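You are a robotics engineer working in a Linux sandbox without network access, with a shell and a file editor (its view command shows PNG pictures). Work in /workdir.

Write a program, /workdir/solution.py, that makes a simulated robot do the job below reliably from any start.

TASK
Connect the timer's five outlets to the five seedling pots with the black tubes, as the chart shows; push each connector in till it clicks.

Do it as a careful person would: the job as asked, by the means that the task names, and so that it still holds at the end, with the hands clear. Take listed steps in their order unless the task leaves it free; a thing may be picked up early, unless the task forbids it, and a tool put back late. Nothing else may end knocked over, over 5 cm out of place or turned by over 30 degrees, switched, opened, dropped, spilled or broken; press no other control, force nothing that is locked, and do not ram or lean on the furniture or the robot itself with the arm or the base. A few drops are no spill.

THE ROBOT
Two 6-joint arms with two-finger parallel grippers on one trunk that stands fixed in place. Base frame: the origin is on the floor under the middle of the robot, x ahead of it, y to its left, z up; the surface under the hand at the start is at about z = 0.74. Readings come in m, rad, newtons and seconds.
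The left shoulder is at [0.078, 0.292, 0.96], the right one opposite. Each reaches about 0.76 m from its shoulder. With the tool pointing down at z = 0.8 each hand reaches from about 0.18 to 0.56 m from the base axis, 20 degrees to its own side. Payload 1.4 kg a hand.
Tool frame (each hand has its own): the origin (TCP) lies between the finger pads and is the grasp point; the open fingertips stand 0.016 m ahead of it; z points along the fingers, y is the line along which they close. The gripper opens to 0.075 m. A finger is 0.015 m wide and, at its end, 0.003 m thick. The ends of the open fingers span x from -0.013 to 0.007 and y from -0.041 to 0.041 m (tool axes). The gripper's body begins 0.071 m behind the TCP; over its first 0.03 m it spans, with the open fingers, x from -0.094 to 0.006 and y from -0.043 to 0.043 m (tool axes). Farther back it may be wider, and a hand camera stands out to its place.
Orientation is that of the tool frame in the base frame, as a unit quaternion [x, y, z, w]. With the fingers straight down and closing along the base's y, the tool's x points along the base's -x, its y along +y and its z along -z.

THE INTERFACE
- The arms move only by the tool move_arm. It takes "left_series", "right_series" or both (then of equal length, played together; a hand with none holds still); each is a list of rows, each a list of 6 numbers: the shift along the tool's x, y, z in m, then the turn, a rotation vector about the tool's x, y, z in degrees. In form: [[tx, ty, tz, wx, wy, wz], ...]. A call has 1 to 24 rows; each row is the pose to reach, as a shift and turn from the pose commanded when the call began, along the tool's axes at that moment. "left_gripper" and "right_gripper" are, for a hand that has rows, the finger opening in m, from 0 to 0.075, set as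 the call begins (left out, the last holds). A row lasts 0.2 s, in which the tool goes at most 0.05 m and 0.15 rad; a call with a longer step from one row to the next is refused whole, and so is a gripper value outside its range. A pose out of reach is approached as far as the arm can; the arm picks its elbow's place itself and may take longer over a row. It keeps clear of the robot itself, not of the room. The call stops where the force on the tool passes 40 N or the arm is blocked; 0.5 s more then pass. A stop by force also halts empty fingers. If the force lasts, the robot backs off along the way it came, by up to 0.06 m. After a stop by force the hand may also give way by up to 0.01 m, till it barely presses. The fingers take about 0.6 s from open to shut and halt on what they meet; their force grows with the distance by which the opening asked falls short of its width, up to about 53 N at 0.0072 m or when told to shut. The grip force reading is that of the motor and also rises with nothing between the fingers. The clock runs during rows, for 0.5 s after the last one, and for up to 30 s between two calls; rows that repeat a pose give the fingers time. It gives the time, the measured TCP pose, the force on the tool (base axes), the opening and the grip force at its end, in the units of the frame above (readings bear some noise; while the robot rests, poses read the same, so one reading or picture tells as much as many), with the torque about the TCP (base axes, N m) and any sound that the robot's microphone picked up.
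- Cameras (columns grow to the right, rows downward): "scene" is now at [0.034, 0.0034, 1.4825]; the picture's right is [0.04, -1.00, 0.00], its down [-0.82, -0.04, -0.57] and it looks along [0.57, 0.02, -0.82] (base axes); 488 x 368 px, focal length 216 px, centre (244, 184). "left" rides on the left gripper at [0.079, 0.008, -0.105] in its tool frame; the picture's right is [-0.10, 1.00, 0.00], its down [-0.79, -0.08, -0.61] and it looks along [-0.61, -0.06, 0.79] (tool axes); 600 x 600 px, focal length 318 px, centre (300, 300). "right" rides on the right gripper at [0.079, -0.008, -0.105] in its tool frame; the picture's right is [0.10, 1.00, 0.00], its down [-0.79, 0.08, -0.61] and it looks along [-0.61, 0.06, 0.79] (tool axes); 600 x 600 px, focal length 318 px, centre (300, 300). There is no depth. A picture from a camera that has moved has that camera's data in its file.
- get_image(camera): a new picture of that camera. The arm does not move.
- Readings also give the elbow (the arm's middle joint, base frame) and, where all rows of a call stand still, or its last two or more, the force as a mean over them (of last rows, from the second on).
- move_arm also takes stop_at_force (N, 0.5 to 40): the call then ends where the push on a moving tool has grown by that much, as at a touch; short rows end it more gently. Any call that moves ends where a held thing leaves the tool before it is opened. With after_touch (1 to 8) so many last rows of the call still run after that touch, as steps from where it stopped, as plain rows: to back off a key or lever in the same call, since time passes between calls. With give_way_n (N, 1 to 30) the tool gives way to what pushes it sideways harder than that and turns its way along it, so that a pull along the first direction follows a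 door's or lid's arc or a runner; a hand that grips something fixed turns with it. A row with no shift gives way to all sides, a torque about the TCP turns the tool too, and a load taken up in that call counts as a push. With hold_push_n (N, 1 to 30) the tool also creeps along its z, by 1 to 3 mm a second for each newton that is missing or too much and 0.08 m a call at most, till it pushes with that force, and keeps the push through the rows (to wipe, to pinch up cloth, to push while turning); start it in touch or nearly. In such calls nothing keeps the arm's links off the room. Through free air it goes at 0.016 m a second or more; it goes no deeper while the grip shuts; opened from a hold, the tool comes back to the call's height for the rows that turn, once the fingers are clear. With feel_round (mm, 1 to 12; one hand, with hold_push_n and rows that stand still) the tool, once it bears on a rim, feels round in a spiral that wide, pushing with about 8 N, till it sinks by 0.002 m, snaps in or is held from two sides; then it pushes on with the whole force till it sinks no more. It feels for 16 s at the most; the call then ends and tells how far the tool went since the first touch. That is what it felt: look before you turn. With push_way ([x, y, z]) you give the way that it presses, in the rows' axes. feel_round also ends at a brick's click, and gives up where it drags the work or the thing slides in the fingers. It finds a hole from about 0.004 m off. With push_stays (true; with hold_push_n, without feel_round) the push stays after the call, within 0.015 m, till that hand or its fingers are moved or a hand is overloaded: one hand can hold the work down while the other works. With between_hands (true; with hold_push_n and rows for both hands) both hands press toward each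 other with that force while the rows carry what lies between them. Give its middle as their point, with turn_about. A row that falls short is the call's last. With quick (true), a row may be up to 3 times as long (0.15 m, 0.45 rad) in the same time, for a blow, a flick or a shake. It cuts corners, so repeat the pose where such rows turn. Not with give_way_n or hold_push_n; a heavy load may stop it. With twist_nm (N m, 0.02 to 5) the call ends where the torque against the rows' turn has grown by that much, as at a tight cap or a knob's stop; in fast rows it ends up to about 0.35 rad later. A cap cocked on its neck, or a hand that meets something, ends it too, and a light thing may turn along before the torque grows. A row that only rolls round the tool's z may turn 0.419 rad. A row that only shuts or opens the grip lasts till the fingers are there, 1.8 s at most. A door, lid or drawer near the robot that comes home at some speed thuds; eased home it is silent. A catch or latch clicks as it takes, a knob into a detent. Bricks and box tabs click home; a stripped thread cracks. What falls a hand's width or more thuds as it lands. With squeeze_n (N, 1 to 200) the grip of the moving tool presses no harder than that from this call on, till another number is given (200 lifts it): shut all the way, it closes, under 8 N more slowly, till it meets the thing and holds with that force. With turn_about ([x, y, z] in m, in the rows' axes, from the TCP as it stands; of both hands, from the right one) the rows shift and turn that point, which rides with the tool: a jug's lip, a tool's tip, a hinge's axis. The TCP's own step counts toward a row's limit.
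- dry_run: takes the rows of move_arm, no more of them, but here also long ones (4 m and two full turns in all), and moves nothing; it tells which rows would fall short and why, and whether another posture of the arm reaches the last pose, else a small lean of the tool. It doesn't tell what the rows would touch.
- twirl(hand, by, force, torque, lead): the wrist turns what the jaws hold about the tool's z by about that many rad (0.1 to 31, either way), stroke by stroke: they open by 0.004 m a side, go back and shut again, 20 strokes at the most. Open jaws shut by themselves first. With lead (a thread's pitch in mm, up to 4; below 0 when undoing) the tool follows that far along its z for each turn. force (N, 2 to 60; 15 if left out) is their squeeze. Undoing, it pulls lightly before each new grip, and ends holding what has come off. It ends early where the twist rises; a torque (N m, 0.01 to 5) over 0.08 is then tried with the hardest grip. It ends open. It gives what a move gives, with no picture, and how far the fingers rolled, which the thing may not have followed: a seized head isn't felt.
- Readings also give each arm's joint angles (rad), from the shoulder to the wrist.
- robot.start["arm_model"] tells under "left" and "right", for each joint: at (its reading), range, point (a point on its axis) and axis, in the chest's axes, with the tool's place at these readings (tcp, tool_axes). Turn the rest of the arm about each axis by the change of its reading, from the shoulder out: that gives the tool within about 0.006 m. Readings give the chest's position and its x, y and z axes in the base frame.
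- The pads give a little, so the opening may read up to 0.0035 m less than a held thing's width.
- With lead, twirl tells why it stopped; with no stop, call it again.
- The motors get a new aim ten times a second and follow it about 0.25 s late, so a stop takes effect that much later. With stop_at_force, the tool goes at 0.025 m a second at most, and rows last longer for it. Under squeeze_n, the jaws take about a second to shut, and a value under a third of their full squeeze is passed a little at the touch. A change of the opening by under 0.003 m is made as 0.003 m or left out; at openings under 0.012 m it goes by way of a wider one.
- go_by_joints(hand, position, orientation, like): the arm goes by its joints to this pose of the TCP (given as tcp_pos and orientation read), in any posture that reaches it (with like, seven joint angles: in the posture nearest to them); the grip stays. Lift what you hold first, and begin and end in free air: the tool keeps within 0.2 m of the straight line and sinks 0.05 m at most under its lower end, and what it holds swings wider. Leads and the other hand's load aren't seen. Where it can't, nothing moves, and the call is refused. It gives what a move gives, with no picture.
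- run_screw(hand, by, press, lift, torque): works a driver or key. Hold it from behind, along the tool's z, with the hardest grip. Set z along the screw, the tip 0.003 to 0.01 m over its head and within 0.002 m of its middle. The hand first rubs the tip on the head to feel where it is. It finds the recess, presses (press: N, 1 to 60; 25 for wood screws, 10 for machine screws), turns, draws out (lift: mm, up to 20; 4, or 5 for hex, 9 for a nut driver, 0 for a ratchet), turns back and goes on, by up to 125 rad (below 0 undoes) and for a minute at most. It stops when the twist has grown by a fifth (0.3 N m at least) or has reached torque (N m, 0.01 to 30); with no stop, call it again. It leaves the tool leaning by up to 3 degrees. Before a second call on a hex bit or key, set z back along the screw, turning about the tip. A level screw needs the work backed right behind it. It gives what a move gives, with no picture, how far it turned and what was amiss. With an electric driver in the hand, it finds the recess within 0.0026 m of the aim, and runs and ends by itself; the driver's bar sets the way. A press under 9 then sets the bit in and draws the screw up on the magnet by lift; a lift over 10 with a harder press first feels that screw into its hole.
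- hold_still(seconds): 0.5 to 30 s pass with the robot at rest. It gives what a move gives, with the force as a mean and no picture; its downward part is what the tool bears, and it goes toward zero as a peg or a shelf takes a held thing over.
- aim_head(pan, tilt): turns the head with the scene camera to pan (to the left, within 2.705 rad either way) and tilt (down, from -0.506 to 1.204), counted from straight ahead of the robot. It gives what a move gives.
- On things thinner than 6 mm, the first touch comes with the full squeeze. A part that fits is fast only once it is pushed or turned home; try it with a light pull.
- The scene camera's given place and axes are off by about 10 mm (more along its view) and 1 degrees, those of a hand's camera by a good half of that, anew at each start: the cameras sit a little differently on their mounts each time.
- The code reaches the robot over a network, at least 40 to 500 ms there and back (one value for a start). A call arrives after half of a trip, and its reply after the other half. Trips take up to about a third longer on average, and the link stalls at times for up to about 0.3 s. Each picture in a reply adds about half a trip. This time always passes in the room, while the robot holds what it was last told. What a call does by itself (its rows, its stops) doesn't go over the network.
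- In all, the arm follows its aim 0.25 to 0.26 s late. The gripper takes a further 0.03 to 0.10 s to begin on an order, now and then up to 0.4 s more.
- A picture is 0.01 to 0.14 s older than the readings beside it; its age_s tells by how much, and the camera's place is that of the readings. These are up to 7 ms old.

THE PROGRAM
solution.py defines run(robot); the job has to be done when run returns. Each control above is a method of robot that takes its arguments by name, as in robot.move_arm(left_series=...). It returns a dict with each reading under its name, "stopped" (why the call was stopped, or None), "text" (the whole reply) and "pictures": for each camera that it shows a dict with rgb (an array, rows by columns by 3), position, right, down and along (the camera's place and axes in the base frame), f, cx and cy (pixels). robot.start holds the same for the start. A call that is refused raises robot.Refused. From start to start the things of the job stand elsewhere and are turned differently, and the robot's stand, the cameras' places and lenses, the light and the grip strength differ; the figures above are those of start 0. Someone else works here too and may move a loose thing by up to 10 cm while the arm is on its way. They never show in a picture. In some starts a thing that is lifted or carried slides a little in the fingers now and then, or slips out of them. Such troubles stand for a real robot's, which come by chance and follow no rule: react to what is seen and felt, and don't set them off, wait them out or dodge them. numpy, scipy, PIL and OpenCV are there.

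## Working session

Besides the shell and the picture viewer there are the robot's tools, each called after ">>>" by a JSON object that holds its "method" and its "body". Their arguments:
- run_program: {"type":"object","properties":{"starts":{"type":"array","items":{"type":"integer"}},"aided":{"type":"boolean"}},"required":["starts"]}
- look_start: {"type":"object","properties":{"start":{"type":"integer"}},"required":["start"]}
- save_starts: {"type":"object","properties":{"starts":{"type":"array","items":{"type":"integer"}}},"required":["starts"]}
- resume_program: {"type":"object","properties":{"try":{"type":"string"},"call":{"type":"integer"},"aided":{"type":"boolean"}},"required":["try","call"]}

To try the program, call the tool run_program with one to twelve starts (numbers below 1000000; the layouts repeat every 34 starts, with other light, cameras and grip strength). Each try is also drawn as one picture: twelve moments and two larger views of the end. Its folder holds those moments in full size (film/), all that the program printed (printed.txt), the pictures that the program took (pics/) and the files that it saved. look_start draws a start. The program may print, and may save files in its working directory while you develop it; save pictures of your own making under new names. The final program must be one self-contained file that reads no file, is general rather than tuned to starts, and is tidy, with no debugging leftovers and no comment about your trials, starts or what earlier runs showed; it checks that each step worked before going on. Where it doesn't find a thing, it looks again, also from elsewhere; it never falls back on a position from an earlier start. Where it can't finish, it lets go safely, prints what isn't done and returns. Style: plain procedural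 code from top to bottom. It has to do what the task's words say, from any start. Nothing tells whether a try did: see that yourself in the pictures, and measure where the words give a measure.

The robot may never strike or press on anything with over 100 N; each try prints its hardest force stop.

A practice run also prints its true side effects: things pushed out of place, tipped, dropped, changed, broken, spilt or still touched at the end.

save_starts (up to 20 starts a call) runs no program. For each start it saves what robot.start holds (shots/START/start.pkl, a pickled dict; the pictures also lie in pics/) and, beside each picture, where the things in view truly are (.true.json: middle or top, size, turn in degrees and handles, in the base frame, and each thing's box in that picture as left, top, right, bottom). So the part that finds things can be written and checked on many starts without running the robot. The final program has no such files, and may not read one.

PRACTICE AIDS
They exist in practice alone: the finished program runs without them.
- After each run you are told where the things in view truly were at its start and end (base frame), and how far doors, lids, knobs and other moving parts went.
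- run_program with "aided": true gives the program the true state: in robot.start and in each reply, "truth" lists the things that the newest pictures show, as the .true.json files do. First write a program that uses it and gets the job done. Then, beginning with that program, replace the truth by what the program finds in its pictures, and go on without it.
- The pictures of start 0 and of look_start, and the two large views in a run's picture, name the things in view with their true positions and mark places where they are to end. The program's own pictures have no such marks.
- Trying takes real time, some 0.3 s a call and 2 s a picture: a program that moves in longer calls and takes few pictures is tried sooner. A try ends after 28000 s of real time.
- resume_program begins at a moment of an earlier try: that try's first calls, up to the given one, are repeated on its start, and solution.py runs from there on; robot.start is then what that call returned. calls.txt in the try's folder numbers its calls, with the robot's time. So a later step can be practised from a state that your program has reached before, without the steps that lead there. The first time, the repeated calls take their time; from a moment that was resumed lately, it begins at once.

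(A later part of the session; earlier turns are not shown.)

```bash
cd /workdir && wc -l dev/p/*.py && cat dev/p/10_head.py dev/p/20_arm.py
```

```text
  120 dev/p/10_head.py
  177 dev/p/20_arm.py
  181 dev/p/30_cal.py
  137 dev/p/40_see.py
   84 dev/p/50_chart.py
   38 dev/p/60_setup.py
  179 dev/p/70_plan.py
  359 dev/p/80_act.py
  108 dev/p/90_main.py
 1383 total
"""Connect the drip timer's five outlets to the seedling pots as the chart shows.

The hand cameras are calibrated on the fingertips and on the board's ten holes, and the chart's words are matched
with the pots' labels. Then, line by line, a tube is drawn out of the heap by one end, lifted till it hangs and laid
afresh towards its pot. The held end goes into the outlet. The other end is picked up, pulled lightly to make sure
that it belongs to the same tube, and goes into the pot's socket. A connector counts as plugged once it has clicked.

Lengths are in metres. A yaw of 0 points into the board (the base's +x).
"""
import itertools
from types import SimpleNamespace

import cv2
import numpy as np
from scipy.optimize import least_squares, linear_sum_assignment
from scipy.spatial.transform import Rotation
import pickle, os, traceback  #D
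np.set_printoptions(precision=4, suppress=True, linewidth=220)  #D
LOG = open('log.txt', 'w') if 'runs' in os.getcwd() else None  #D
def note(*a): print(*a, file=LOG, flush=True)  #D
def mm(v): return (np.asarray(v) * 1000).round(1)  #D

SIDES = ('left', 'right')
OUTWARD = {'left': 1, 'right': -1}
OTHER = {'left': 'right', 'right': 'left'}
FORWARD, LEFT, UP = np.eye(3)

# The board, measured from the hole of outlet 3: outlets 1 to 5, then the pots' sockets from left to right.
HOLES = np.array([[0, 0.0362 * k, 0] for k in (2, 1, 0, -1, -2)]
                 + [[0, y, 0.032] for y in (0.2521, 0.1663, -0.1661, -0.2516, -0.3371)])
LABEL, LABEL_UP = np.array([0.012, 0, -0.0124]), np.array([0.582, 0, 0.813])  # the labels lean below the sockets
TABLE_Z = 0.74
OUTLET_HEIGHT = 0.035
BRINK = -0.245  # nearer to the robot than this, a connector is at the table's edge

# A connector, along its axis from its middle: rings (station, radius) of the six-sided body and of the nipple.
BODY = ((-0.019, 0.0037), (-0.009, 0.007), (0.011, 0.007), (0.013, 0.0055))
NIPPLE = ((0.013, 0.0025), (0.0205, 0.0025), (0.023, 0.0018))
NOSE = 0.023
SPAN = 0.507  # between the middles of a straight tube's two connectors
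TAUT = 0.495  # from a plugged connector's tail to the hand that holds the tube's other end
HANGING = 0.515  # the hand's height over the table when the lower end of a hanging tube touches it
LYING_Z = TABLE_Z + 0.006

# The arms: the joints that exist, their stiffness (N m / rad) and how far friction lets them trail (rad).
JOINTS = [0, 1, 3, 4, 5, 6]
STIFFNESS = np.array([80.0, 80.0, 80.0, 10.0, 10.0, 10.0])
TRAIL = np.array([0.005, 0.012, 0.009, 0.009, 0.010, 0.008])
WRIST_HANGS = 3.17  # sum of the pitch joints at which the hand's weight swings through the wrist's backlash
WIDE = 0.075
FINGERTIP = np.array([0.0055, 0.0, 0.0157])  # the lowest corner of the fingers, in the tool frame
STAND = np.array([0.174, 0.475, 0.865])  # how far the robot's own stand reaches ahead, to the sides and up

# The gripper's shape in the tool frame: a finger's (z, front edge, thickness), and corners of the body and camera.
FINGER = ((0.016, -0.005, 0.003), (0.006, -0.013, 0.005), (-0.004, -0.022, 0.007), (-0.017, -0.033, 0.013),
          (-0.031, -0.045, 0.021), (-0.047, -0.065, 0.03))
HAND = np.array([[x, side * y, z] for side in (-1, 1) for x, y, z in (
    (-0.1, 0.05, -0.057), (-0.05, 0.05, -0.065), (0.006, 0.05, -0.071), (-0.1, 0.05, -0.11), (0.03, 0.04, -0.17), (0.1, 0.025, -0.112))])

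# Ways of taking hold, as (cost, twist from the connector's heading, tilt, lean). Only the firm ones serve for pushing.
TILT = 36.0
PLAIN_GRASP = SimpleNamespace(twist=0, tilt=TILT, lean=0)
FIRM_GRASPS = sorted((abs(twist) / 30 + abs(lean) / 10, twist, TILT, lean) for twist in (0, -15, 15, -30, 30) for lean in (0, -10, 10))
ANY_GRASPS = sorted((abs(twist) / 30 + abs(lean) / 14 + flip / 360 + (TILT - tilt) / 60, twist + flip, tilt, lean)
                    for twist in (0, -20, 20, -40, 40) for flip in (0, 180) for tilt in (TILT, 12.0) for lean in (0, -14, 14, -28, 28))

LIGHT_PUSH = 3.0  # newtons, while the nipple feels for its hole
SIGHT = 0.27  # how steeply the hand's camera looks down on a held nipple
SEARCH = 0.001 * np.array([0.7, 0.7, 0.7, 2.3, 3.4, 2.0, 0.0, -1.4, -2.8, -2.0, -0.3, 1.2])  # how far beside the hole the nipple strokes

# One arm's part of the calibration, and how uncertain each number is at first.
OFFSETS, BACKLASH, LEAN, SHIFT = slice(0, 6), 6, slice(7, 9), slice(9, 12)
MOUNT_SHIFT, MOUNT_TURN, LOCAL = slice(12, 15), slice(15, 18), slice(18, 24)
ARM_SPREAD = np.repeat([0.04, 0.012, 0.015, 0.006, 0.012, 0.011, 0.0012, 0.003], [6, 1, 2, 3, 3, 3, 3, 3])
BOARD_SPREAD = np.array([0.025, 0.025, 0.002, 0.04])


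class GiveUp(Exception):
    """The job cannot be carried on."""


# ---------------------------------------------------------------- geometry

def turn(vector):
    return cv2.Rodrigues(np.asarray(vector, float))[0]


def turn_vector(matrix):
    return Rotation.from_matrix(matrix).as_rotvec()


def wrap(degrees):
    return (degrees + 180) % 360 - 180


def heading(yaw):
    return np.array([np.cos(np.radians(yaw)), np.sin(np.radians(yaw)), 0.0])


def tool_axes(yaw, tilt, lean=0.0):
    """Fingers down, tilted forward along the heading and leaned about it."""
    return Rotation.from_euler('ZXY', [yaw, lean, 180 - tilt], degrees=True).as_matrix()


def difference(one, other):
    """How far two sightings of a connector lie apart, with a turn of 25 degrees counted as a centimetre."""
    return np.linalg.norm((one.centre - other.centre)[:2]) + 0.0004 * abs(wrap(one.yaw - other.yaw))


def describe(job, c): return '(%.0f %.0f %.0f y%.0f c%.2f)' % (*(1000 * from_board(job, c.centre) + [0, 0, 29]), c.yaw, getattr(c, 'clutter', 0))  #D
def on_board(job, points, board=None):
    """Board coordinates to base coordinates."""
    board = job.cal[:4] if board is None else board
    return np.asarray(points) @ turn(UP * board[3]).T + board[:3]


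def from_board(job, points):
    return (np.asarray(points) - job.cal[:3]) @ turn(UP * job.cal[3])


# ---------------------------------------------------------------- arms

def new_arm(start, side):
    model = start['arm_model'][side]
    axes = np.array(model['axis'])[JOINTS]
    first = 4 + len(ARM_SPREAD) * SIDES.index(side)
    return SimpleNamespace(
        side=side, part=slice(first, first + len(ARM_SPREAD)), chest=np.array(start['chest position']),
        axes=axes / np.linalg.norm(axes, axis=1)[:, None], points=np.array(model['point'])[JOINTS],
        zero=np.array(model['at'])[JOINTS], limits=np.array(model['range'])[JOINTS].T, tcp=np.array(model['tcp']),
        tool=Rotation.from_matrix(np.array(model['tool_axes']).T).as_matrix(),
        command=np.array(start[side + '_joint angles'])[JOINTS], lag=np.array([TRAIL, -TRAIL]))


def kinematics(arm, q):
    """Nominal tool position, tool axes and Jacobian."""
    axes, points, rotation, origin = np.zeros((6, 3)), np.zeros((6, 3)), np.eye(3), arm.chest
    for j in range(6):
        axes[j], points[j] = rotation @ arm.axes[j], rotation @ arm.points[j] + origin
        rotation = rotation @ turn(arm.axes[j] * (q[j] - arm.zero[j]))
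        origin = points[j] - rotation @ arm.points[j]
    tcp = rotation @ arm.tcp + origin
    return tcp, rotation @ arm.tool, np.vstack([np.cross(axes, tcp - points).T, axes.T])


def calibrated(arm, cal, q):
    """Where the tool really is when the joints read q."""
    c = cal[arm.part]
    actual = q + c[OFFSETS]
    actual[3] += c[BACKLASH] * np.tanh((WRIST_HANGS - q[1:4].sum()) / 0.05)
    tcp, axes, jacobian = kinematics(arm, actual)
    lean, shoulder = turn([*c[LEAN], 0]), arm.chest + arm.points[0]
    return shoulder + lean @ (tcp - shoulder) + c[SHIFT] + c[LOCAL][:3], turn(c[LOCAL][3:]) @ lean @ axes, jacobian


def joints(job, side):
    return np.array(job.reading[side + '_joint angles'])[JOINTS]


def hand_pose(job, side):
    """The tool's real pose now; the TCP reading is finer than the joint readings."""
    arm, q = job.arms[side], joints(job, side)
    tcp, axes, _ = calibrated(arm, job.cal, q)
    return tcp + job.reading[side + '_tcp_pos'] - kinematics(arm, q)[0], axes


def solve(job, side, position, axes, q=None):
    """Joint readings for a real pose, within the limits and with the position first; also how far they miss it."""
    arm = job.arms[side]
    low, high = arm.limits + [[0.07], [-0.07]]
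    low[2] = 0.45
    if q is None:
        wrist = position - 0.17 * axes[:, 2] - 0.04 * axes[:, 0] - arm.points[0]
        q = np.array([-np.arctan2(wrist[1], wrist[0]), 0.6, 1.7, 0.6, 1.57, 0.0])
    weight = np.repeat([1.0, 0.08], 3)
    for _ in range(40):
        tcp, tool, jacobian = calibrated(arm, job.cal, q)
        error = np.r_[position - tcp, turn_vector(axes @ tool.T)] * weight
        jacobian, free = jacobian * weight[:, None], np.ones(6, bool)
        for _ in range(2):
            step = np.linalg.solve((jacobian * free).T @ (jacobian * free) + 2e-5 * np.eye(6), error @ jacobian * free)
            free &= ~(((q <= low) & (step < 0)) | ((q >= high) & (step > 0)))
        if np.abs(step).max() < 1e-4:
            break
        q = np.clip(q + step * min(1.0, 0.4 / np.abs(step).max()), low, high)
    return q, np.linalg.norm(error)


def play(job, paths, grip=None, speed=0.04):
    """Send commanded joint paths (one for each moving hand) as rows. Returns False if the robot stopped early."""
    poses = {}
    for side, path in paths.items():
        arm = job.arms[side]
        poses[side] = [(arm.command, *kinematics(arm, arm.command)[:2])]
        for q in path:
            last, tcp, tool = poses[side][-1]
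            goal = kinematics(arm, q)
            count = int(max(np.linalg.norm(goal[0] - tcp) / speed, np.linalg.norm(turn_vector(tool.T @ goal[1])) / 0.13,
                            np.abs(q - last).max() / 0.2)) + 1
            poses[side] += [(k, *kinematics(arm, k)[:2]) for k in np.linspace(last, q, count + 1)[1:]]
    length = max(len(series) for series in poses.values())
    for first in range(0, length - 1, 24):
        call = {}
        for side, series in poses.items():
            series = (series + series[-1:] * length)[first:min(first + 25, length)]
            _, origin, frame = series[0]
            call[side + '_series'] = [[*map(float, (tcp - origin) @ frame),
                                       *map(float, np.degrees(turn_vector(frame.T @ tool)))] for _, tcp, tool in series[1:]]
            job.arms[side].command = series[-1][0]
            if grip is not None:
                call[side + '_gripper'] = float(grip)
        job.reading = job.robot.move_arm(**call)
        job.heard += str(job.reading.get('heard', ''))
        odd = [l for l in job.reading['text'].split('\n') if not l.startswith(('left_', 'right_', 'chest', 'head', 'time_s', 'left joints', 'right joints', 'truth', 'stops so far'))]  #D
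        job.calls += 1  #D
        if odd: note('   call', job.calls, 't', job.reading['time_s'], odd)  #D
        if job.reading['stopped'] or 'out of reach' in job.reading['text']:
            job.reading = job.robot.hold_still(seconds=1.0)
            job.calls += 1  #D
            for side in paths:
                job.arms[side].command = joints(job, side) - job.arms[side].lag.mean(0)
            return False
    return True


def line_to(job, side, waypoints, speed=0.04):
    """Joint readings along straight lines through real poses. A wide swing goes the way round that the joints allow."""
    q, path = joints(job, side), []
    position, axes = hand_pose(job, side)
    for goal, goal_axes in waypoints:
        swing = turn_vector(goal_axes @ axes.T)
        first, last = q, solve(job, side, goal, goal_axes)[0] if np.linalg.norm(swing) > 1.7 else None
        count = int(max(np.linalg.norm(goal - position) / (0.95 * speed), np.linalg.norm(swing) / 0.12)) + 1
        for k in np.arange(1, count + 1) / count:
            between = turn(k * swing) @ axes if last is None else calibrated(job.arms[side], job.cal, first + k * (last - first))[1]
            q, _ = solve(job, side, position + k * (goal - position), between, q)
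            path.append(q)
        position, axes = goal, goal_axes
    return path


def lead(job, side, path):
    """Commands that bring the joints to these readings in spite of sag and friction, and the way each joint last goes."""
    arm, q = job.arms[side], joints(job, side)
    lag, way, commands = q - arm.command, np.zeros(6), []
    lag = np.clip(lag, arm.lag.min(0) - 0.005, arm.lag.max(0) + 0.005)
    for goal in path:
        moves = np.abs(goal - q) > 0.003
        way = np.where(moves, np.sign(goal - q), way)
        lag = np.where(moves, np.where(way > 0, arm.lag[1], arm.lag[0]), lag)
        q = np.where(moves, goal, q)
        commands.append(goal - lag)
    return commands, way


def move(job, routes, grip=None, speed=0.04, free=True, rest=0):
    """Move hands through real poses. In free air the joints' lag is learned from where they come to rest."""
    led = {side: lead(job, side, line_to(job, side, route, speed)) for side, route in routes.items()}
    done = play(job, {side: path + path[-1:] * rest for side, (path, _) in led.items()}, grip, min(0.047, 1.5 * speed))
    for side, (_, way) in led.items() if done and free else ():
        arm = job.arms[side]
        surprise = joints(job, side) - arm.command - np.where(way > 0, arm.lag[1], arm.lag[0])
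        note('   moved', side, 'call', job.calls, 't', job.reading['time_s'], 'err', mm(hand_pose(job, side)[0] - routes[side][-1][0]), 'surprise', mm(surprise).round(0), way.astype(int))  #D
        if np.abs(surprise).max() > 0.04:
            note('   ASTRAY', side, mm(surprise).round(0), 'call', job.calls)  #D
            arm.command = joints(job, side) - arm.lag.mean(0)
            move(job, {side: routes[side][-1:]}, free=False, rest=rest)
        else:
            arm.lag += np.clip(surprise, -0.015, 0.015) * np.abs(way) * np.array([0.25 - 0.1 * way, 0.25 + 0.1 * way])
    return done


def steer(job, side, position, axes, speed=0.025):
    """A short step that also makes up for what the last one missed."""
    now = solve(job, side, *hand_pose(job, side), joints(job, side))[0]
    return play(job, {side: [job.arms[side].command + solve(job, side, position, axes, now)[0] - now]}, speed=speed)


def set_grip(job, side, opening):
    play(job, {side: [job.arms[side].command] * 3}, opening)
    return job.reading[side + '_opening']


def transit(job, side, position, axes, height=0.88):
    """Waypoints up to a clear height, across and down to a pose."""
    here, here_axes = hand_pose(job, side)
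    if np.linalg.norm((position - here)[:2]) < 0.03:
        return [(position, axes)]
    route = [(np.r_[here[:2], height], here_axes)] if here[2] < height - 0.01 else []
    route += [(np.r_[position[:2], height], axes)] if position[2] < height - 0.01 else []
    return route + [(position, axes)]


def parking(job, side):
    return transit(job, side, np.array([0.27, 0.48 * OUTWARD[side], 1.02]), tool_axes(0, 10), 0.95)
```

```bash
cd /workdir && cat dev/p/70_plan.py
```

```text
# ---------------------------------------------------------------- choosing what to do

def collides(job, position, axes, opening, margin=0.004):
    """Whether the gripper at this pose would touch the table, the board, a plugged connector or the robot's stand."""
    fingers = [[x, side * (opening / 2 + thickness), z] for z, front, thickness in FINGER for x in (0.006, front) for side in (-1, 1)]
    points = position + np.vstack([fingers, HAND]) @ axes.T
    x, y, z = from_board(job, points).T
    top = np.where((np.abs(y + 0.045) < 0.355) & (x > -margin), np.where(x > 0.015, 0.105, 0.046), -1.0)
    for hole in HOLES[list(job.plugged)]:
        top = np.where((x > -0.05) & (np.abs(y - hole[1]) < 0.012), np.maximum(top, hole[2] + 0.01), top)
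    return np.any(z < top) or np.any(z[len(fingers):] < 0.012 - OUTLET_HEIGHT) or np.any(np.all(np.abs(points) < STAND + margin, axis=1))


def reaches(job, side, position, axes):
    return solve(job, side, position, axes)[1] < 0.002


def grasp_pose(connector, grasp):
    """The fingertips stand on the table beside the connector, a little behind its middle."""
    yaw = connector.yaw + grasp.twist
    axes = tool_axes(yaw, grasp.tilt, grasp.lean)
    drop = 0.0062 - 0.006 * abs(np.sin(np.radians(grasp.lean)))
    return connector.centre - 0.006 * heading(connector.yaw) - drop * UP - axes @ FINGERTIP, axes


def hanging_pose(job, side, place, lift=0.0):
    """The hand's pose from which the tube hangs over a place, with its lower end this far above the table."""
    x, y, _ = place - job.arms[side].chest - job.arms[side].points[1]
    yaw = np.degrees(np.arctan2(y, x))
    return np.r_[place[:2], TABLE_Z + HANGING + lift] + 0.03 * heading(yaw), tool_axes(yaw, 105)


def attempts(job, place, radius):
    """The grasps that have been tried near a place."""
    return [grasp for where, grasp in job.tried if np.linalg.norm(where - place) < radius]


def find_grasp(job, connector, sides, styles):
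    """The best of these ways of taking hold that one of the hands can make, and that has not often failed here."""
    options = []
    for side in sides:
        awkward = np.clip(-OUTWARD[side] * (connector.centre[1] / 0.3 + 0.5 * heading(connector.yaw)[1]), -0.3, 2)
        earlier = [grasp.style for grasp in attempts(job, connector.centre, 0.015) if grasp.side == side]
        for style in styles if sum(style in styles for style in earlier) < 3 or styles is ANY_GRASPS else ():
            cost, twist, tilt, lean = style
            options.append(SimpleNamespace(
                side=side, style=style, twist=twist, tilt=tilt, lean=lean, firm=style in FIRM_GRASPS,
                opening=0.026 + 0.0002 * abs(wrap(2 * twist) / 2) - 0.0001 * abs(lean),
                cost=cost + awkward + len(earlier) + 1.5 * earlier.count(style)))
    for grasp in sorted(options, key=lambda option: option.cost):
        position, axes = grasp_pose(connector, grasp)
        if not collides(job, position, axes, grasp.opening) and reaches(job, grasp.side, position, axes):
            return grasp
    return None


def hand_for(job, hole, toward):
    """The hand that plugs a hole: the one on this side (1 for left, -1 for right), unless it would have to stretch its elbow."""
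    side = 'left' if toward > 0 else 'right'
    position, axes = on_board(job, HOLES[hole] + [-0.02, 0, 0.005]), tool_axes(np.degrees(job.cal[3]), TILT)
    bend = {hand: solve(job, hand, position, axes)[0][2] for hand in SIDES}
    return side if bend[side] >= min(0.85, bend[OTHER[side]]) else OTHER[side]


def plan_lines(job, sockets):
    """The lines in their order: inner sockets before outer ones, and first those whose outlet needs the far hand."""
    lines = []
    for outlet, socket in enumerate(sockets):
        way = int(np.sign(HOLES[socket, 1]))
        lines.append(SimpleNamespace(outlet=outlet, socket=socket, way=way, side=hand_for(job, outlet, way), patience=0))
    return sorted(lines, key=lambda line: (OUTWARD[line.side] == line.way, -line.way, abs(HOLES[line.socket, 1])))


def nearer_hand(connector):
    """The hand on the side to which a connector points."""
    return 'left' if heading(connector.yaw)[1] > 0 else 'right'


def guess_mates(job, tubes):
    """Pair the free connectors as the ends of so many nearly straight tubes. A lone one's mate is out of sight."""
    def misfit(one, other):
        span = one.centre - other.centre
        chord = np.degrees(np.arctan2(span[1], span[0]))
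        errors = (np.linalg.norm(span) - SPAN) / 0.006, wrap(one.yaw - chord) / 7, wrap(other.yaw + 180 - chord) / 7
        return np.log1p(np.square(errors)).sum()

    for connector in job.free:
        connector.lone = connector.urgent = len(job.free) < 2 * tubes
    lefts, rights = ([c for c in job.free if nearer_hand(c) == side] for side in SIDES)
    rows, columns = linear_sum_assignment(np.reshape([misfit(a, b) for a in lefts for b in rights], (len(lefts), len(rights))))
    for row, column in zip(rows, columns):
        for connector, mate in itertools.permutations([lefts[row], rights[column]]):
            connector.lone, connector.urgent = False, from_board(job, mate.centre)[0] < BRINK


def choose_end(job, lines):
    """The connector with which to start one of these lines, and the grasp for it.

    Those come first that would be hard to get at later: near the board or near the table's edge. Each hand's last tube is
    to end outside the plugged ones. A tube that may hang over the edge comes before all: it would slide off when disturbed.
    """
    options = [(np.inf, None, None)]
    guess_mates(job, len(lines))
    note('   urgent', [describe(job, c) for c in job.free if c.urgent])  #D
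    for connector in job.free:
        side = nearer_hand(connector)
        grasp = (find_grasp(job, connector, [side], FIRM_GRASPS) or find_grasp(job, connector, [side], ANY_GRASPS)
                 or find_grasp(job, connector, [OTHER[side]], ANY_GRASPS))
        if grasp:
            x, y, _ = from_board(job, connector.centre)
            delay = 0 if lines[0].side == side else 2.5 if any(line.side == side for line in lines) else 5
            outward = (OUTWARD[side] * y - SPAN / 2) * (3 if all(line.side == side for line in lines) else -3)
            on_top = job.loose is not None and difference(connector, job.loose) < 0.05
            crowding = 2.5 * connector.clutter + (0 if on_top else np.interp(connector.clutter, [0.2, 0.3], [0, 5]))
            cost = (delay + outward + crowding - 8 * abs(x + 0.14) + 0.4 * grasp.cost + 0.5 * (not grasp.firm)
                    + 1.5 * (grasp.side != side) + 0.8 * len(attempts(job, connector.centre, 0.03)))
            options.append((cost - 12 * connector.urgent, connector, grasp))
    return min(options, key=lambda option: option[0])[1:]


def new_spot(job, centre, yaw):
    """A place for a connector on the table, at a cost for what lay there at the last survey."""
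    spot = SimpleNamespace(centre=np.r_[centre[:2], LYING_Z], yaw=yaw, axes=connector_axes(yaw))
    view = job.above['left' if from_board(job, centre)[1] > 0 else 'right']
    spot.cost = 10 - 10 * sample(view, view.bare, spot, np.linspace(-0.025, 0.025, 9), np.linspace(-0.022, 0.022, 9))
    spot.cost += 20 * max(STAND[0] + 0.09 - centre[0], 0) + 0.5 * len(attempts(job, spot.centre, 0.02))
    return spot


def choose_landing(job, side, outlet, way):
    """Where the lower end of the hanging tube will lie once the upper one is in an outlet, and its foot, where it is set down.

    The foot and its way inward keep clear of anything dark, such as a gap in the table, into which the connector would sink.
    """
    spots = []
    for x, reach in itertools.product(np.arange(-0.155, -0.1, 0.015), np.arange(0.3, 0.43, 0.02)):
        spot = new_spot(job, on_board(job, HOLES[outlet] + [x, way * min(reach, 0.38), 0]), 75 * way)
        spot.foot = np.r_[on_board(job, HOLES[outlet] + [x, way * reach, 0])[:2], LYING_Z]
        spot.cost += sum(0.7 * new_spot(job, spot.foot + aside * way * LEFT, 0).cost for aside in (-0.065, -0.025, 0.025))
        spot.cost += 8 * abs(x + 0.13) - 15 * reach + 60 * solve(job, side, *hanging_pose(job, side, spot.foot, 0.03))[1]
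        spots.append(spot)
    return min(spots, key=lambda spot: spot.cost)


def choose_spot(job, side, taker, pivot, length, longest):
    """A clear place for the held connector, with its tube drawn out from a pivot, where the taker's hand can get it.

    Returns the spot and the hand's pose for laying it there.
    """
    (tcp, tool), lying, spots = job.holds[side].pose, job.holds[side].lying, []
    bearing = np.degrees(np.arctan2(*(hand_pose(job, side)[0] - pivot)[1::-1]))
    for reach, yaw in itertools.product(np.arange(length - 0.2, longest, 0.02), range(-180, 180, 2)):
        centre = pivot + reach * heading(yaw)
        x, y, _ = from_board(job, centre)
        if -0.22 < x < -0.05 and -0.54 < y < 0.48:
            spots.append(new_spot(job, centre, yaw))
            spots[-1].cost += max(10 * (length - reach), 3 * (reach - length)) + 0.02 * abs(wrap(yaw - bearing)) + 3 * abs(x + 0.12)
    fallback = None
    for spot in sorted(spots, key=lambda spot: spot.cost)[:250]:
        swing = turn(UP * np.radians(spot.yaw - lying.yaw))
        position, axes = spot.centre + swing @ (tcp - lying.centre), swing @ tool
        if not collides(job, position, axes, 0.03) and reaches(job, side, position, axes):
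            fallback = fallback or (spot, position, axes)
            if find_grasp(job, spot, [taker], FIRM_GRASPS[:9]):
                return spot, position, axes
    return fallback or (lying, tcp, tool)


def likeliest_mate(job, line):
    """The free connector that lies near where a line's loose end is expected and was not there before, if there is one."""
    def cost(connector):
        novelty = min([0.03] + [difference(connector, old) for old in line.strangers])
        return difference(connector, line.expected) - 3 * novelty + 0.02 * len(attempts(job, connector.centre, 0.01))

    candidates = [c for c in job.free if np.linalg.norm(c.centre - on_board(job, HOLES[line.outlet])) < TAUT + 0.03]
    note('   mate', describe(job, line.expected), sorted((round(float(cost(c)), 3), describe(job, c)) for c in candidates)[:3])  #D
    return min((c for c in candidates if cost(c) < 0.08), key=cost, default=None)
```

```bash
cd /workdir && cat dev/p/80_act.py
```

```text
# ---------------------------------------------------------------- taking hold

def holding(job, side):
    """Whether a hand still has the connector that it took."""
    if side in job.holds and job.reading[side + '_opening'] < 0.009:
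        job.loose = SimpleNamespace(centre=hand_pose(job, side)[0], yaw=job.holds.pop(side).lying.yaw)
        note('   LOST', side)  #D
    return side in job.holds


def make_room(job, side, place):
    """Move the other hand outward if it is over the place where this hand is to work."""
    other = OTHER[side]
    position, axes = hand_pose(job, other)
    short = 0.24 - (position[1] - place[1]) * OUTWARD[other]
    if short > 0.02:
        move(job, {other: [(position + short * OUTWARD[other] * LEFT, axes)]})


def still_plugged(job, hole):
    """Whether a connector is seen in a hole. A finger may have hidden it from above, so a hand goes and looks closely."""
    if max(seated(job, view, hole) for view in job.above.values()) > 0.3:
        return True
    side = hand_for(job, hole, HOLES[hole, 1])
    make_room(job, side, on_board(job, HOLES[hole]))
    view = classify(look_from(job, side, (-0.1, HOLES[hole, 1], 0.89), 0, 30, 1))
    note('   CLOSE', hole, round(float(seated(job, view, hole)), 2))  #D
    return seated(job, view, hole) > 0.3


def survey(job, look):
    """Look down on the table with both hands: which connectors are still plugged in, and which lie free."""
    move(job, {side: overhead(job, side, look) for side in SIDES}, WIDE, rest=1)
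    job.above = {side: register(job, take_picture(job, side)) for side in SIDES}
    for side, view in job.above.items():
        corner = on_board(job, [-0.02, 0.15 + 0.24 * OUTWARD[side], LYING_Z - job.cal[2]])
        table = rectify(view, view.rgb, corner, -0.004 * FORWARD, -0.004 * LEFT, (60, 75))
        if table.any(2).mean() > 0.3:
            view.arm.gray = np.median(table[table.any(2)], axis=0)
        classify(view)
    note('   seated', {hole: [round(seated(job, view, hole), 2) for view in job.above.values()] for hole in job.plugged})  #D
    for line in job.lines:
        for hole in job.plugged & {line.outlet, line.socket}:
            if not still_plugged(job, hole):
                job.plugged.remove(hole)
                line.patience = 0
    job.free = merge([c for view in job.above.values() for c in find_connectors(job, view)])
    if LOG: pickle.dump(SimpleNamespace(**{**vars(job), 'robot': None, 'above': {s: SimpleNamespace(**{k: (a.astype(np.float16) if isinstance(a, np.ndarray) and a.size > 1e4 else a) for k, a in vars(v).items() if k not in ('rgb', 'lit', 'weight', 'orange')}) for s, v in job.above.items()}}), open('job%04d.pkl' % job.calls, 'wb'))  #D
    note('SURVEY', len(job.free), 't', job.reading['time_s'], 'plugged', job.plugged, [describe(job, c) for c in job.free])  #D


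def pick(job, connector, grasp):
    """Close in on a connector with the hand's camera and shut the fingers on it. Returns it as last seen, or None."""
    side, target = grasp.side, connector
    note('PICK', describe(job, connector), side, grasp.twist, grasp.tilt, grasp.lean, 'call', job.calls)  #D
    make_room(job, side, connector.centre)
    for _ in range(3):
        position, axes = grasp_pose(connector, grasp)
        if collides(job, position, axes, grasp.opening, 0.001):
            return None
        move(job, {side: transit(job, side, position + 0.075 * UP, axes)}, grasp.opening, rest=1)
        sightings = find_connectors(job, register(job, take_picture(job, side)), connector)
        sightings = [c for c in sightings if min(job.free, key=lambda old: difference(old, c)) is target]
        seen = min(sightings, key=lambda c: difference(c, connector), default=None)
        note('   hover', seen and (describe(job, seen), mm(seen.centre - connector.centre), round(seen.score, 2)), 'call', job.calls)  #D
        if seen is None or difference(seen, connector) > 0.045:
            return None
        settled, connector = difference(seen, connector) < 0.015, seen
        if settled:
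            break
    position, axes = grasp_pose(connector, grasp)
    if np.linalg.norm(hand_pose(job, side)[0] - position - 0.075 * UP) > 0.03:
        return None
    if not move(job, {side: [(position + 0.025 * UP, axes)]}, speed=0.02, free=False):
        return None
    for height, speed in ((0.016, 0.025), (0.009, 0.025), (0.003, 0.005), (-0.002, 0.0015)):
        if hand_pose(job, side)[0][2] > position[2] + height + 0.022 or not steer(job, side, position + height * UP, axes, speed):
            return None
        note('   down', mm(hand_pose(job, side)[0] - position), job.reading[side + '_wrist_force'])  #D
    opening = set_grip(job, side, 0.0)
    note('   grip', opening, 'at', mm((hand_pose(job, side)[0] - position) @ connector_axes(connector.yaw)))  #D
    return connector if opening > 0.009 else None


def inspect(hold, view):
    """Find the held nipple's tip in the tool frame; it is None if the connector does not sit well enough for pushing.

    A tail that stands high was lifted by its tube while the nose lay on the table.
    """
    position, axes = grasp_pose(SimpleNamespace(centre=np.zeros(3), yaw=0.0), PLAIN_GRASP)
    centre = hold.ahead * FORWARD - position
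    (aside, above), score = find_root(view, view.tcp + view.tool @ (centre @ axes), view.tool @ axes.T)
    note('   held ahead', mm(hold.ahead), 'aside', mm(aside), 'above', mm(above), 'score', round(score, 2), 'call', view.call)  #D
    rise = min(above, 0.0015 - above)
    sound = score > 0.45 and abs(aside) < 0.0019 and -0.0041 < above < 0.0045 and abs(hold.ahead) < 0.006
    hold.tip, hold.droop = (centre + [NOSE, 0, rise]) @ axes if sound else None, np.degrees((above - rise) / (2 * NOSE))


def let_go(job, side):
    job.holds.pop(side, None)
    set_grip(job, side, min(job.reading[side + '_opening'] + 0.013, 0.026))
    position, axes = hand_pose(job, side)
    away = -0.025 if from_board(job, position)[0] > -0.05 else 0.0
    move(job, {side: [(position + [away, 0, 0.035], axes), (position + [away, 0, 0.07], axes)]}, speed=0.025, free=False)


def take(job, connector, grasp):
    """Pick a connector up. Its hold has a tip only if it is fit for pushing home. Returns whether it is held."""
    side, lying = grasp.side, pick(job, connector, grasp)
    job.tried.append((connector.centre, grasp))
    if lying is None:
        let_go(job, side)
        return False
    job.free = [c for c in job.free if c is not connector]
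    tcp, tool = pose = hand_pose(job, side)
    ahead = (grasp_pose(lying, grasp)[0] - tcp) @ heading(lying.yaw)
    hold = job.holds[side] = SimpleNamespace(lying=lying, pose=pose, ahead=ahead, tip=None)
    move(job, {side: [(tcp + 0.025 * UP, tool)]}, speed=0.02, free=False, rest=1)
    if holding(job, side) and grasp.firm and job.reading[side + '_opening'] < 0.0138:
        inspect(hold, placed(take_picture(job, side), job.cal))
    return holding(job, side)


def lay_down(job, side, taker, pivot, length, longest):
    """Lay the held connector where the taker's hand can get it well, with its tube drawn out from a pivot."""
    here, here_axes = hand_pose(job, side)
    spot, position, axes = choose_spot(job, side, taker, pivot, length, longest)
    note('   lay down at', describe(job, spot))  #D
    make_room(job, side, position)
    height = max(here[2], 0.83 if np.linalg.norm(position - here) > 0.08 else 0.78)
    clear = min(here[0], job.cal[0] - 0.06)
    move(job, {side: [(np.r_[here[:2], max(here[2], 0.78)], here_axes), (np.r_[clear, here[1], height], here_axes),
                      (np.r_[position[:2], height], axes), (position + 0.001 * UP, axes)]}, speed=0.025, free=False)
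    if holding(job, side):
        job.loose = spot
    let_go(job, side)


def lay_aside(job, side):
    """Pull the held end of a loose tube some way on, into the open, and lay it down."""
    taker = nearer_hand(job.holds[side].lying)
    lay_down(job, side, taker, hand_pose(job, side)[0] - 0.5 * OUTWARD[taker] * LEFT, 0.53, 0.75)


def draw_out(job, side):
    """Draw the held tube lengthwise from among the others, and lift it till it hangs. Returns whether it is still held.

    The hand stays low for as long as it can, so that no tube that lies on top is lifted and thrown. It bears away from
    the table's edge, since a tube that is twisted round the held one comes along.
    """
    (here, axes), out = hand_pose(job, side), OUTWARD[side]
    x, along = np.clip(here[0] + 0.02, 0.25, job.cal[0] - 0.1), tool_axes(90 * out, TILT)
    over_plugs = any(out * (HOLES[hole, 1] - from_board(job, here)[1]) > -0.03 for hole in job.plugged)
    first, height = (np.r_[x, here[1] - 0.01 * out, 0.855], 0.86) if over_plugs else (np.r_[x, here[1] + 0.05 * out, 0.8], 0.81)
    far = np.array([job.cal[0] - 0.04, job.cal[1] + 0.8 * out, height])
    while out * (far - first)[1] > 0.03 and not reaches(job, side, far + 0.02 * out * LEFT, along):
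        far = far + 0.02 * (first - far) / np.linalg.norm(first - far)
    route = [(first, axes), (far, along), hanging_pose(job, side, job.cal[:3] + [-0.09, 0.58 * out, 0], 0.04)]
    return move(job, {side: route}, speed=0.03, free=False) and holding(job, side)


def hoist(job, side):
    """Lift the held tube close to the board till it hangs, which fetches its other end back from beyond the open table."""
    (here, axes), out, x = hand_pose(job, side), OUTWARD[side], job.cal[0] - 0.06
    route = [(np.r_[x, here[1] - 0.05 * out, 0.9], axes), hanging_pose(job, side, np.array([x, here[1] - 0.2 * out, 0]), 0.06)]
    note('   HOIST')  #D
    make_room(job, side, route[1][0])
    return move(job, {side: route}, speed=0.02, free=False) and holding(job, side)


def pay_out(job, side, foot, hole):
    """Set the lower end of the hanging tube down, and bring the held end in an arc about it in front of a hole."""
    (top, top_axes), (goal, goal_axes) = hanging_pose(job, side, foot), waiting_pose(job, side, hole)
    make_room(job, side, min(foot, goal, key=lambda place: OUTWARD[side] * place[1]))
    here, here_axes = hand_pose(job, side)
    lift = 0.08 if np.linalg.norm(top - here) > 0.35 else 0.04
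    route = [(here + (lift - 0.04) * UP, here_axes), hanging_pose(job, side, foot, lift)]
    for k in np.linspace(0, 1, 7):
        chord = top + k * (goal - top) - foot
        length = (1 - k) * np.linalg.norm(top - foot) + k * np.linalg.norm(goal - foot) - 0.05 * np.sin(np.pi * k)
        route.append((foot + chord * length / np.linalg.norm(chord), turn(k * turn_vector(goal_axes @ top_axes.T)) @ top_axes))
    return move(job, {side: route}, speed=0.03, free=False) and holding(job, side)


def tethered(job, side, anchor, way):
    """Draw the held connector lightly away from a plugged one: if both belong to one tube, that holds the hand back."""
    hold, tail, yaw = job.holds[side], on_board(job, HOLES[anchor] - 0.03 * FORWARD), 98 * way
    direction = 0.995 * heading(yaw) + 0.1 * UP
    axes = turn(UP * np.radians(yaw - hold.lying.yaw)) @ hold.pose[1]
    route = [(np.r_[hold.pose[0][:2], 0.82], hold.pose[1])] + [(tail + (TAUT + extra) * direction, axes) for extra in (-0.05, 0.035)]
    move(job, {side: route}, speed=0.02, free=False, rest=1)
    reached = np.linalg.norm(hand_pose(job, side)[0] - tail)
    note('   TETHER', mm(reached), job.reading[side + '_wrist_force'], job.reading[side + '_opening'])  #D
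    move(job, {side: [(tail + (TAUT - 0.085) * direction, axes)]}, speed=0.03, free=False)
    return holding(job, side) and abs(reached - TAUT) < 0.018


# ---------------------------------------------------------------- plugging in

def nose_place(job, side, hole):
    """Where the held nipple's tip is, measured from a hole."""
    tcp, tool = hand_pose(job, side)
    return from_board(job, tcp + tool @ job.holds[side].tip) - HOLES[hole]


def nose_pose(job, side, hole, *place):
    """The hand's pose that puts the held nipple's tip at this place, square to the board."""
    axes = tool_axes(np.degrees(job.cal[3]), TILT + job.holds[side].droop)
    return on_board(job, HOLES[hole] + place) - axes @ job.holds[side].tip, axes


def nose_jacobian(job, side):
    jacobian = kinematics(job.arms[side], joints(job, side))[2]
    jacobian[:3] += np.cross(jacobian[3:].T, hand_pose(job, side)[1] @ job.holds[side].tip).T
    return jacobian


def relax(job, side):
    play(job, {side: [joints(job, side) - job.arms[side].lag.mean(0)]})


def slide(job, side, hole, places, push):
    """Lead the nipple's tip through places while it bears on the board with a push (N)."""
    arm, q, path = job.arms[side], joints(job, side), []
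    load = push @ nose_jacobian(job, side)[:3] / STIFFNESS
    for place in places:
        last, q = q, solve(job, side, *nose_pose(job, side, hole, *place), q)[0]
        path.append(q + load - arm.lag.mean(0) + np.tanh((q - last) / 0.002) * (arm.lag[0] - arm.lag[1]) / 2)
    return play(job, {side: path}, speed=0.025)


def seek(job, side, hole, lift):
    """Stroke up and down over the hole with a light push, a little more to the side each time, till the nipple is caught."""
    if not move(job, {side: [nose_pose(job, side, hole, x, 0, lift - SIGHT * x) for x in (-0.022, -0.012)]}, speed=0.02, free=False):
        return False
    if not move(job, {side: [nose_pose(job, side, hole, 0.001, 0, lift)]}, speed=0.005, free=False):
        return False
    play(job, {side: [job.arms[side].command + LIGHT_PUSH * nose_jacobian(job, side)[0] / STIFFNESS] * 2}, speed=0.015)
    places, drag, sideways = [nose_place(job, side, hole)], 0.75, 0.0
    level = lift - SIGHT * places[0][0]
    way = 1 if places[0][2] < level else -1
    note('   touch', mm(places[0]), 'level', mm(level))  #D
    for aside in SEARCH * OUTWARD[side]:
        if places[-1][0] > min(0.004 + places[0][0], 0.01) + 0.002 or abs(places[-1][2] - level) > 0.009:
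            return False
        goal = np.array([places[-1][0], aside, level + 0.0033 * way])
        path = np.linspace(places[-1], goal, 10)
        path[1:-1] += 0.0025 * np.array([[0, np.cos(k * np.pi / 2), np.sin(k * np.pi / 2)] for k in range(8)])
        if not slide(job, side, hole, path, np.array([LIGHT_PUSH, sideways, drag * way])):
            return False
        places.append(nose_place(job, side, hole))
        note('   stroke', mm(goal[1:]), 'drag', round(drag, 1), 'side', round(sideways, 1), '->', mm(places[-1]))  #D
        sunk = max(place[0] for place in places[-2:]) - min(place[0] for place in places) > 0.0022
        if len(places) > 2 and drag > 2.2 and abs(places[-1][2] - places[-2][2]) < (0.0043 if sunk else 0.003):
            return abs(places[-1][1]) < 0.0055 and abs(places[-1][2] - level) < 0.006
        drag = np.clip(drag + 280 * way * (goal[2] - places[-1][2]), 0, 2.6)
        sideways, way = np.clip(sideways + 120 * (aside - places[-1][1]), -1.2, 1.2), -way
    return False


def one_newton(job, side):
    """How far the joints' command has to lie beyond their place for each newton that the nose pushes into the board."""
    jacobian = nose_jacobian(job, side)
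    return np.linalg.solve(jacobian, np.r_[0.0006 * FORWARD, 0, 0, 0]) + jacobian[0] / STIFFNESS


def push_home(job, side, hole):
    """Push firmly, rocking the connector about its tip, and harder as long as it is on its way in. Returns whether it clicked."""
    start, jacobian, newton = nose_place(job, side, hole), nose_jacobian(job, side), one_newton(job, side)
    rest = solve(job, side, *nose_pose(job, side, hole, *start), joints(job, side))[0] - job.arms[side].lag.mean(0)
    rocking = [np.linalg.solve(jacobian, 0.05 * np.array([0, 0, 0, 0, np.cos(a), np.sin(a)])) for a in np.arange(6) * np.pi / 3]

    def push(force):
        path = [rest + force * newton + rock for rock in rocking] + [rest + force * newton, rest + 4 * newton]
        done = play(job, {side: path}, speed=0.03)
        note('   push', force, mm(nose_place(job, side, hole) - start), job.heard, job.reading[side + '_opening'], done)  #D
        return done, nose_place(job, side, hole) - start

    job.heard = ''
    for force in (16, 19, 24):
        done, shift = push(force)
        if 'snap' in job.heard:
            if not done or shift[0] < 0.0065:
                push(16)  # it has clicked, but may stand a little short of home
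            return True
        if not done or np.linalg.norm(shift[1:]) > 0.005 or not 0.0017 < shift[0] < 0.012:
            break
    return False


def waiting_pose(job, side, hole):
    return nose_pose(job, side, hole, -0.04, -0.032 * OUTWARD[side], 0.85 - job.cal[2] - HOLES[hole, 2])


def carry(job, side, hole):
    """Bring the held connector in front of a hole. The hand goes near the board before it turns, so that the tube's bow sweeps less."""
    (here, here_axes), (place, axes) = hand_pose(job, side), waiting_pose(job, side, hole)
    make_room(job, side, place)
    route = [(np.r_[min(here[0], place[0]), here[1], max(here[2], 0.85)], here_axes),
             (np.r_[place[0] - 0.01, 0.75 * here[1] + 0.25 * place[1], place[2]], here_axes), (place, axes)]
    return move(job, {side: route}, speed=0.03) and holding(job, side)


def insert(job, side, hole):
    """Push the held connector into the hole before which it waits, and let go of it. Returns whether it clicked."""
    note('INSERT', side, hole, 't', job.reading['time_s'], 'call', job.calls)  #D
    hold = job.holds[side]
    for beside, lift in ((0.021, 0.0013), (0.025, 0.0038), (0.019, -0.0012), (0.023, 0.0013)):
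        route = [nose_pose(job, side, hole, -0.025, -(beside + extra) * OUTWARD[side], 0.013) for extra in (0.009, 0)]
        if not move(job, {side: route}, speed=0.03, rest=1) or not holding(job, side):
            return False
        view = register(job, take_picture(job, side))
        inspect(hold, view)
        if hold.tip is None:
            return False
        if hole in view.holes:
            clicked = seek(job, side, hole, lift) and push_home(job, side, hole)
            relax(job, side)
            if clicked:
                job.plugged.add(hole)
                let_go(job, side)
                return True
            if not holding(job, side):
                return False
            move(job, {side: [nose_pose(job, side, hole, -0.022, *nose_place(job, side, hole)[1:])]}, speed=0.01, free=False)
    return False


def unplug(job, side, hole):
    """Take hold of a plugged connector and pull it out. Returns whether it is free and held."""
    def plugged_pose(drop=0.0):
        connector = SimpleNamespace(centre=on_board(job, HOLES[hole] + [-0.014, 0, -drop]), yaw=np.degrees(job.cal[3]))
        return connector, grasp_pose(connector, PLAIN_GRASP)

    note('UNPLUG', side, hole, 'call', job.calls)  #D
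    position, axes = plugged_pose()[1]
    make_room(job, side, position)
    move(job, {side: transit(job, side, position + [-0.025, 0, 0.05], axes)}, 0.025, rest=1)
    register(job, take_picture(job, side))
    position, axes = plugged_pose()[1]
    arrived = move(job, {side: [(position + [-0.012, 0, 0.022], axes)]}, speed=0.02, free=False)
    arrived = arrived and all(steer(job, side, position + height * np.array([-0.4, 0, 1]), axes) for height in (0.012, 0.005, 0.001, 0))
    if arrived and set_grip(job, side, 0.0) > 0.009:
        note('   grip', job.reading[side + '_opening'], 'at', mm(hand_pose(job, side)[0] - position))  #D
        lying, pose = plugged_pose(job.cal[2] + HOLES[hole, 2] - LYING_Z)
        ahead, tip = (position - hand_pose(job, side)[0])[0], (on_board(job, HOLES[hole] + 0.009 * FORWARD) - position) @ axes
        job.holds[side] = SimpleNamespace(lying=lying, pose=pose, ahead=ahead, tip=tip, droop=0.0)
        rest, newton = joints(job, side) - job.arms[side].lag.mean(0), one_newton(job, side)
        for force in (10, 16, 22, 28):
            play(job, {side: [rest - force * newton] * 2}, speed=0.02)
            note('   pull', force, mm(nose_place(job, side, hole)), job.reading[side + '_opening'])  #D
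            if nose_place(job, side, hole)[0] < -0.003 and holding(job, side):
                job.plugged.remove(hole)
                return move(job, {side: [(position + [-0.045, 0, 0.02], axes)]}, speed=0.02, free=False) and holding(job, side)
        relax(job, side)
    let_go(job, side)
    return False
```

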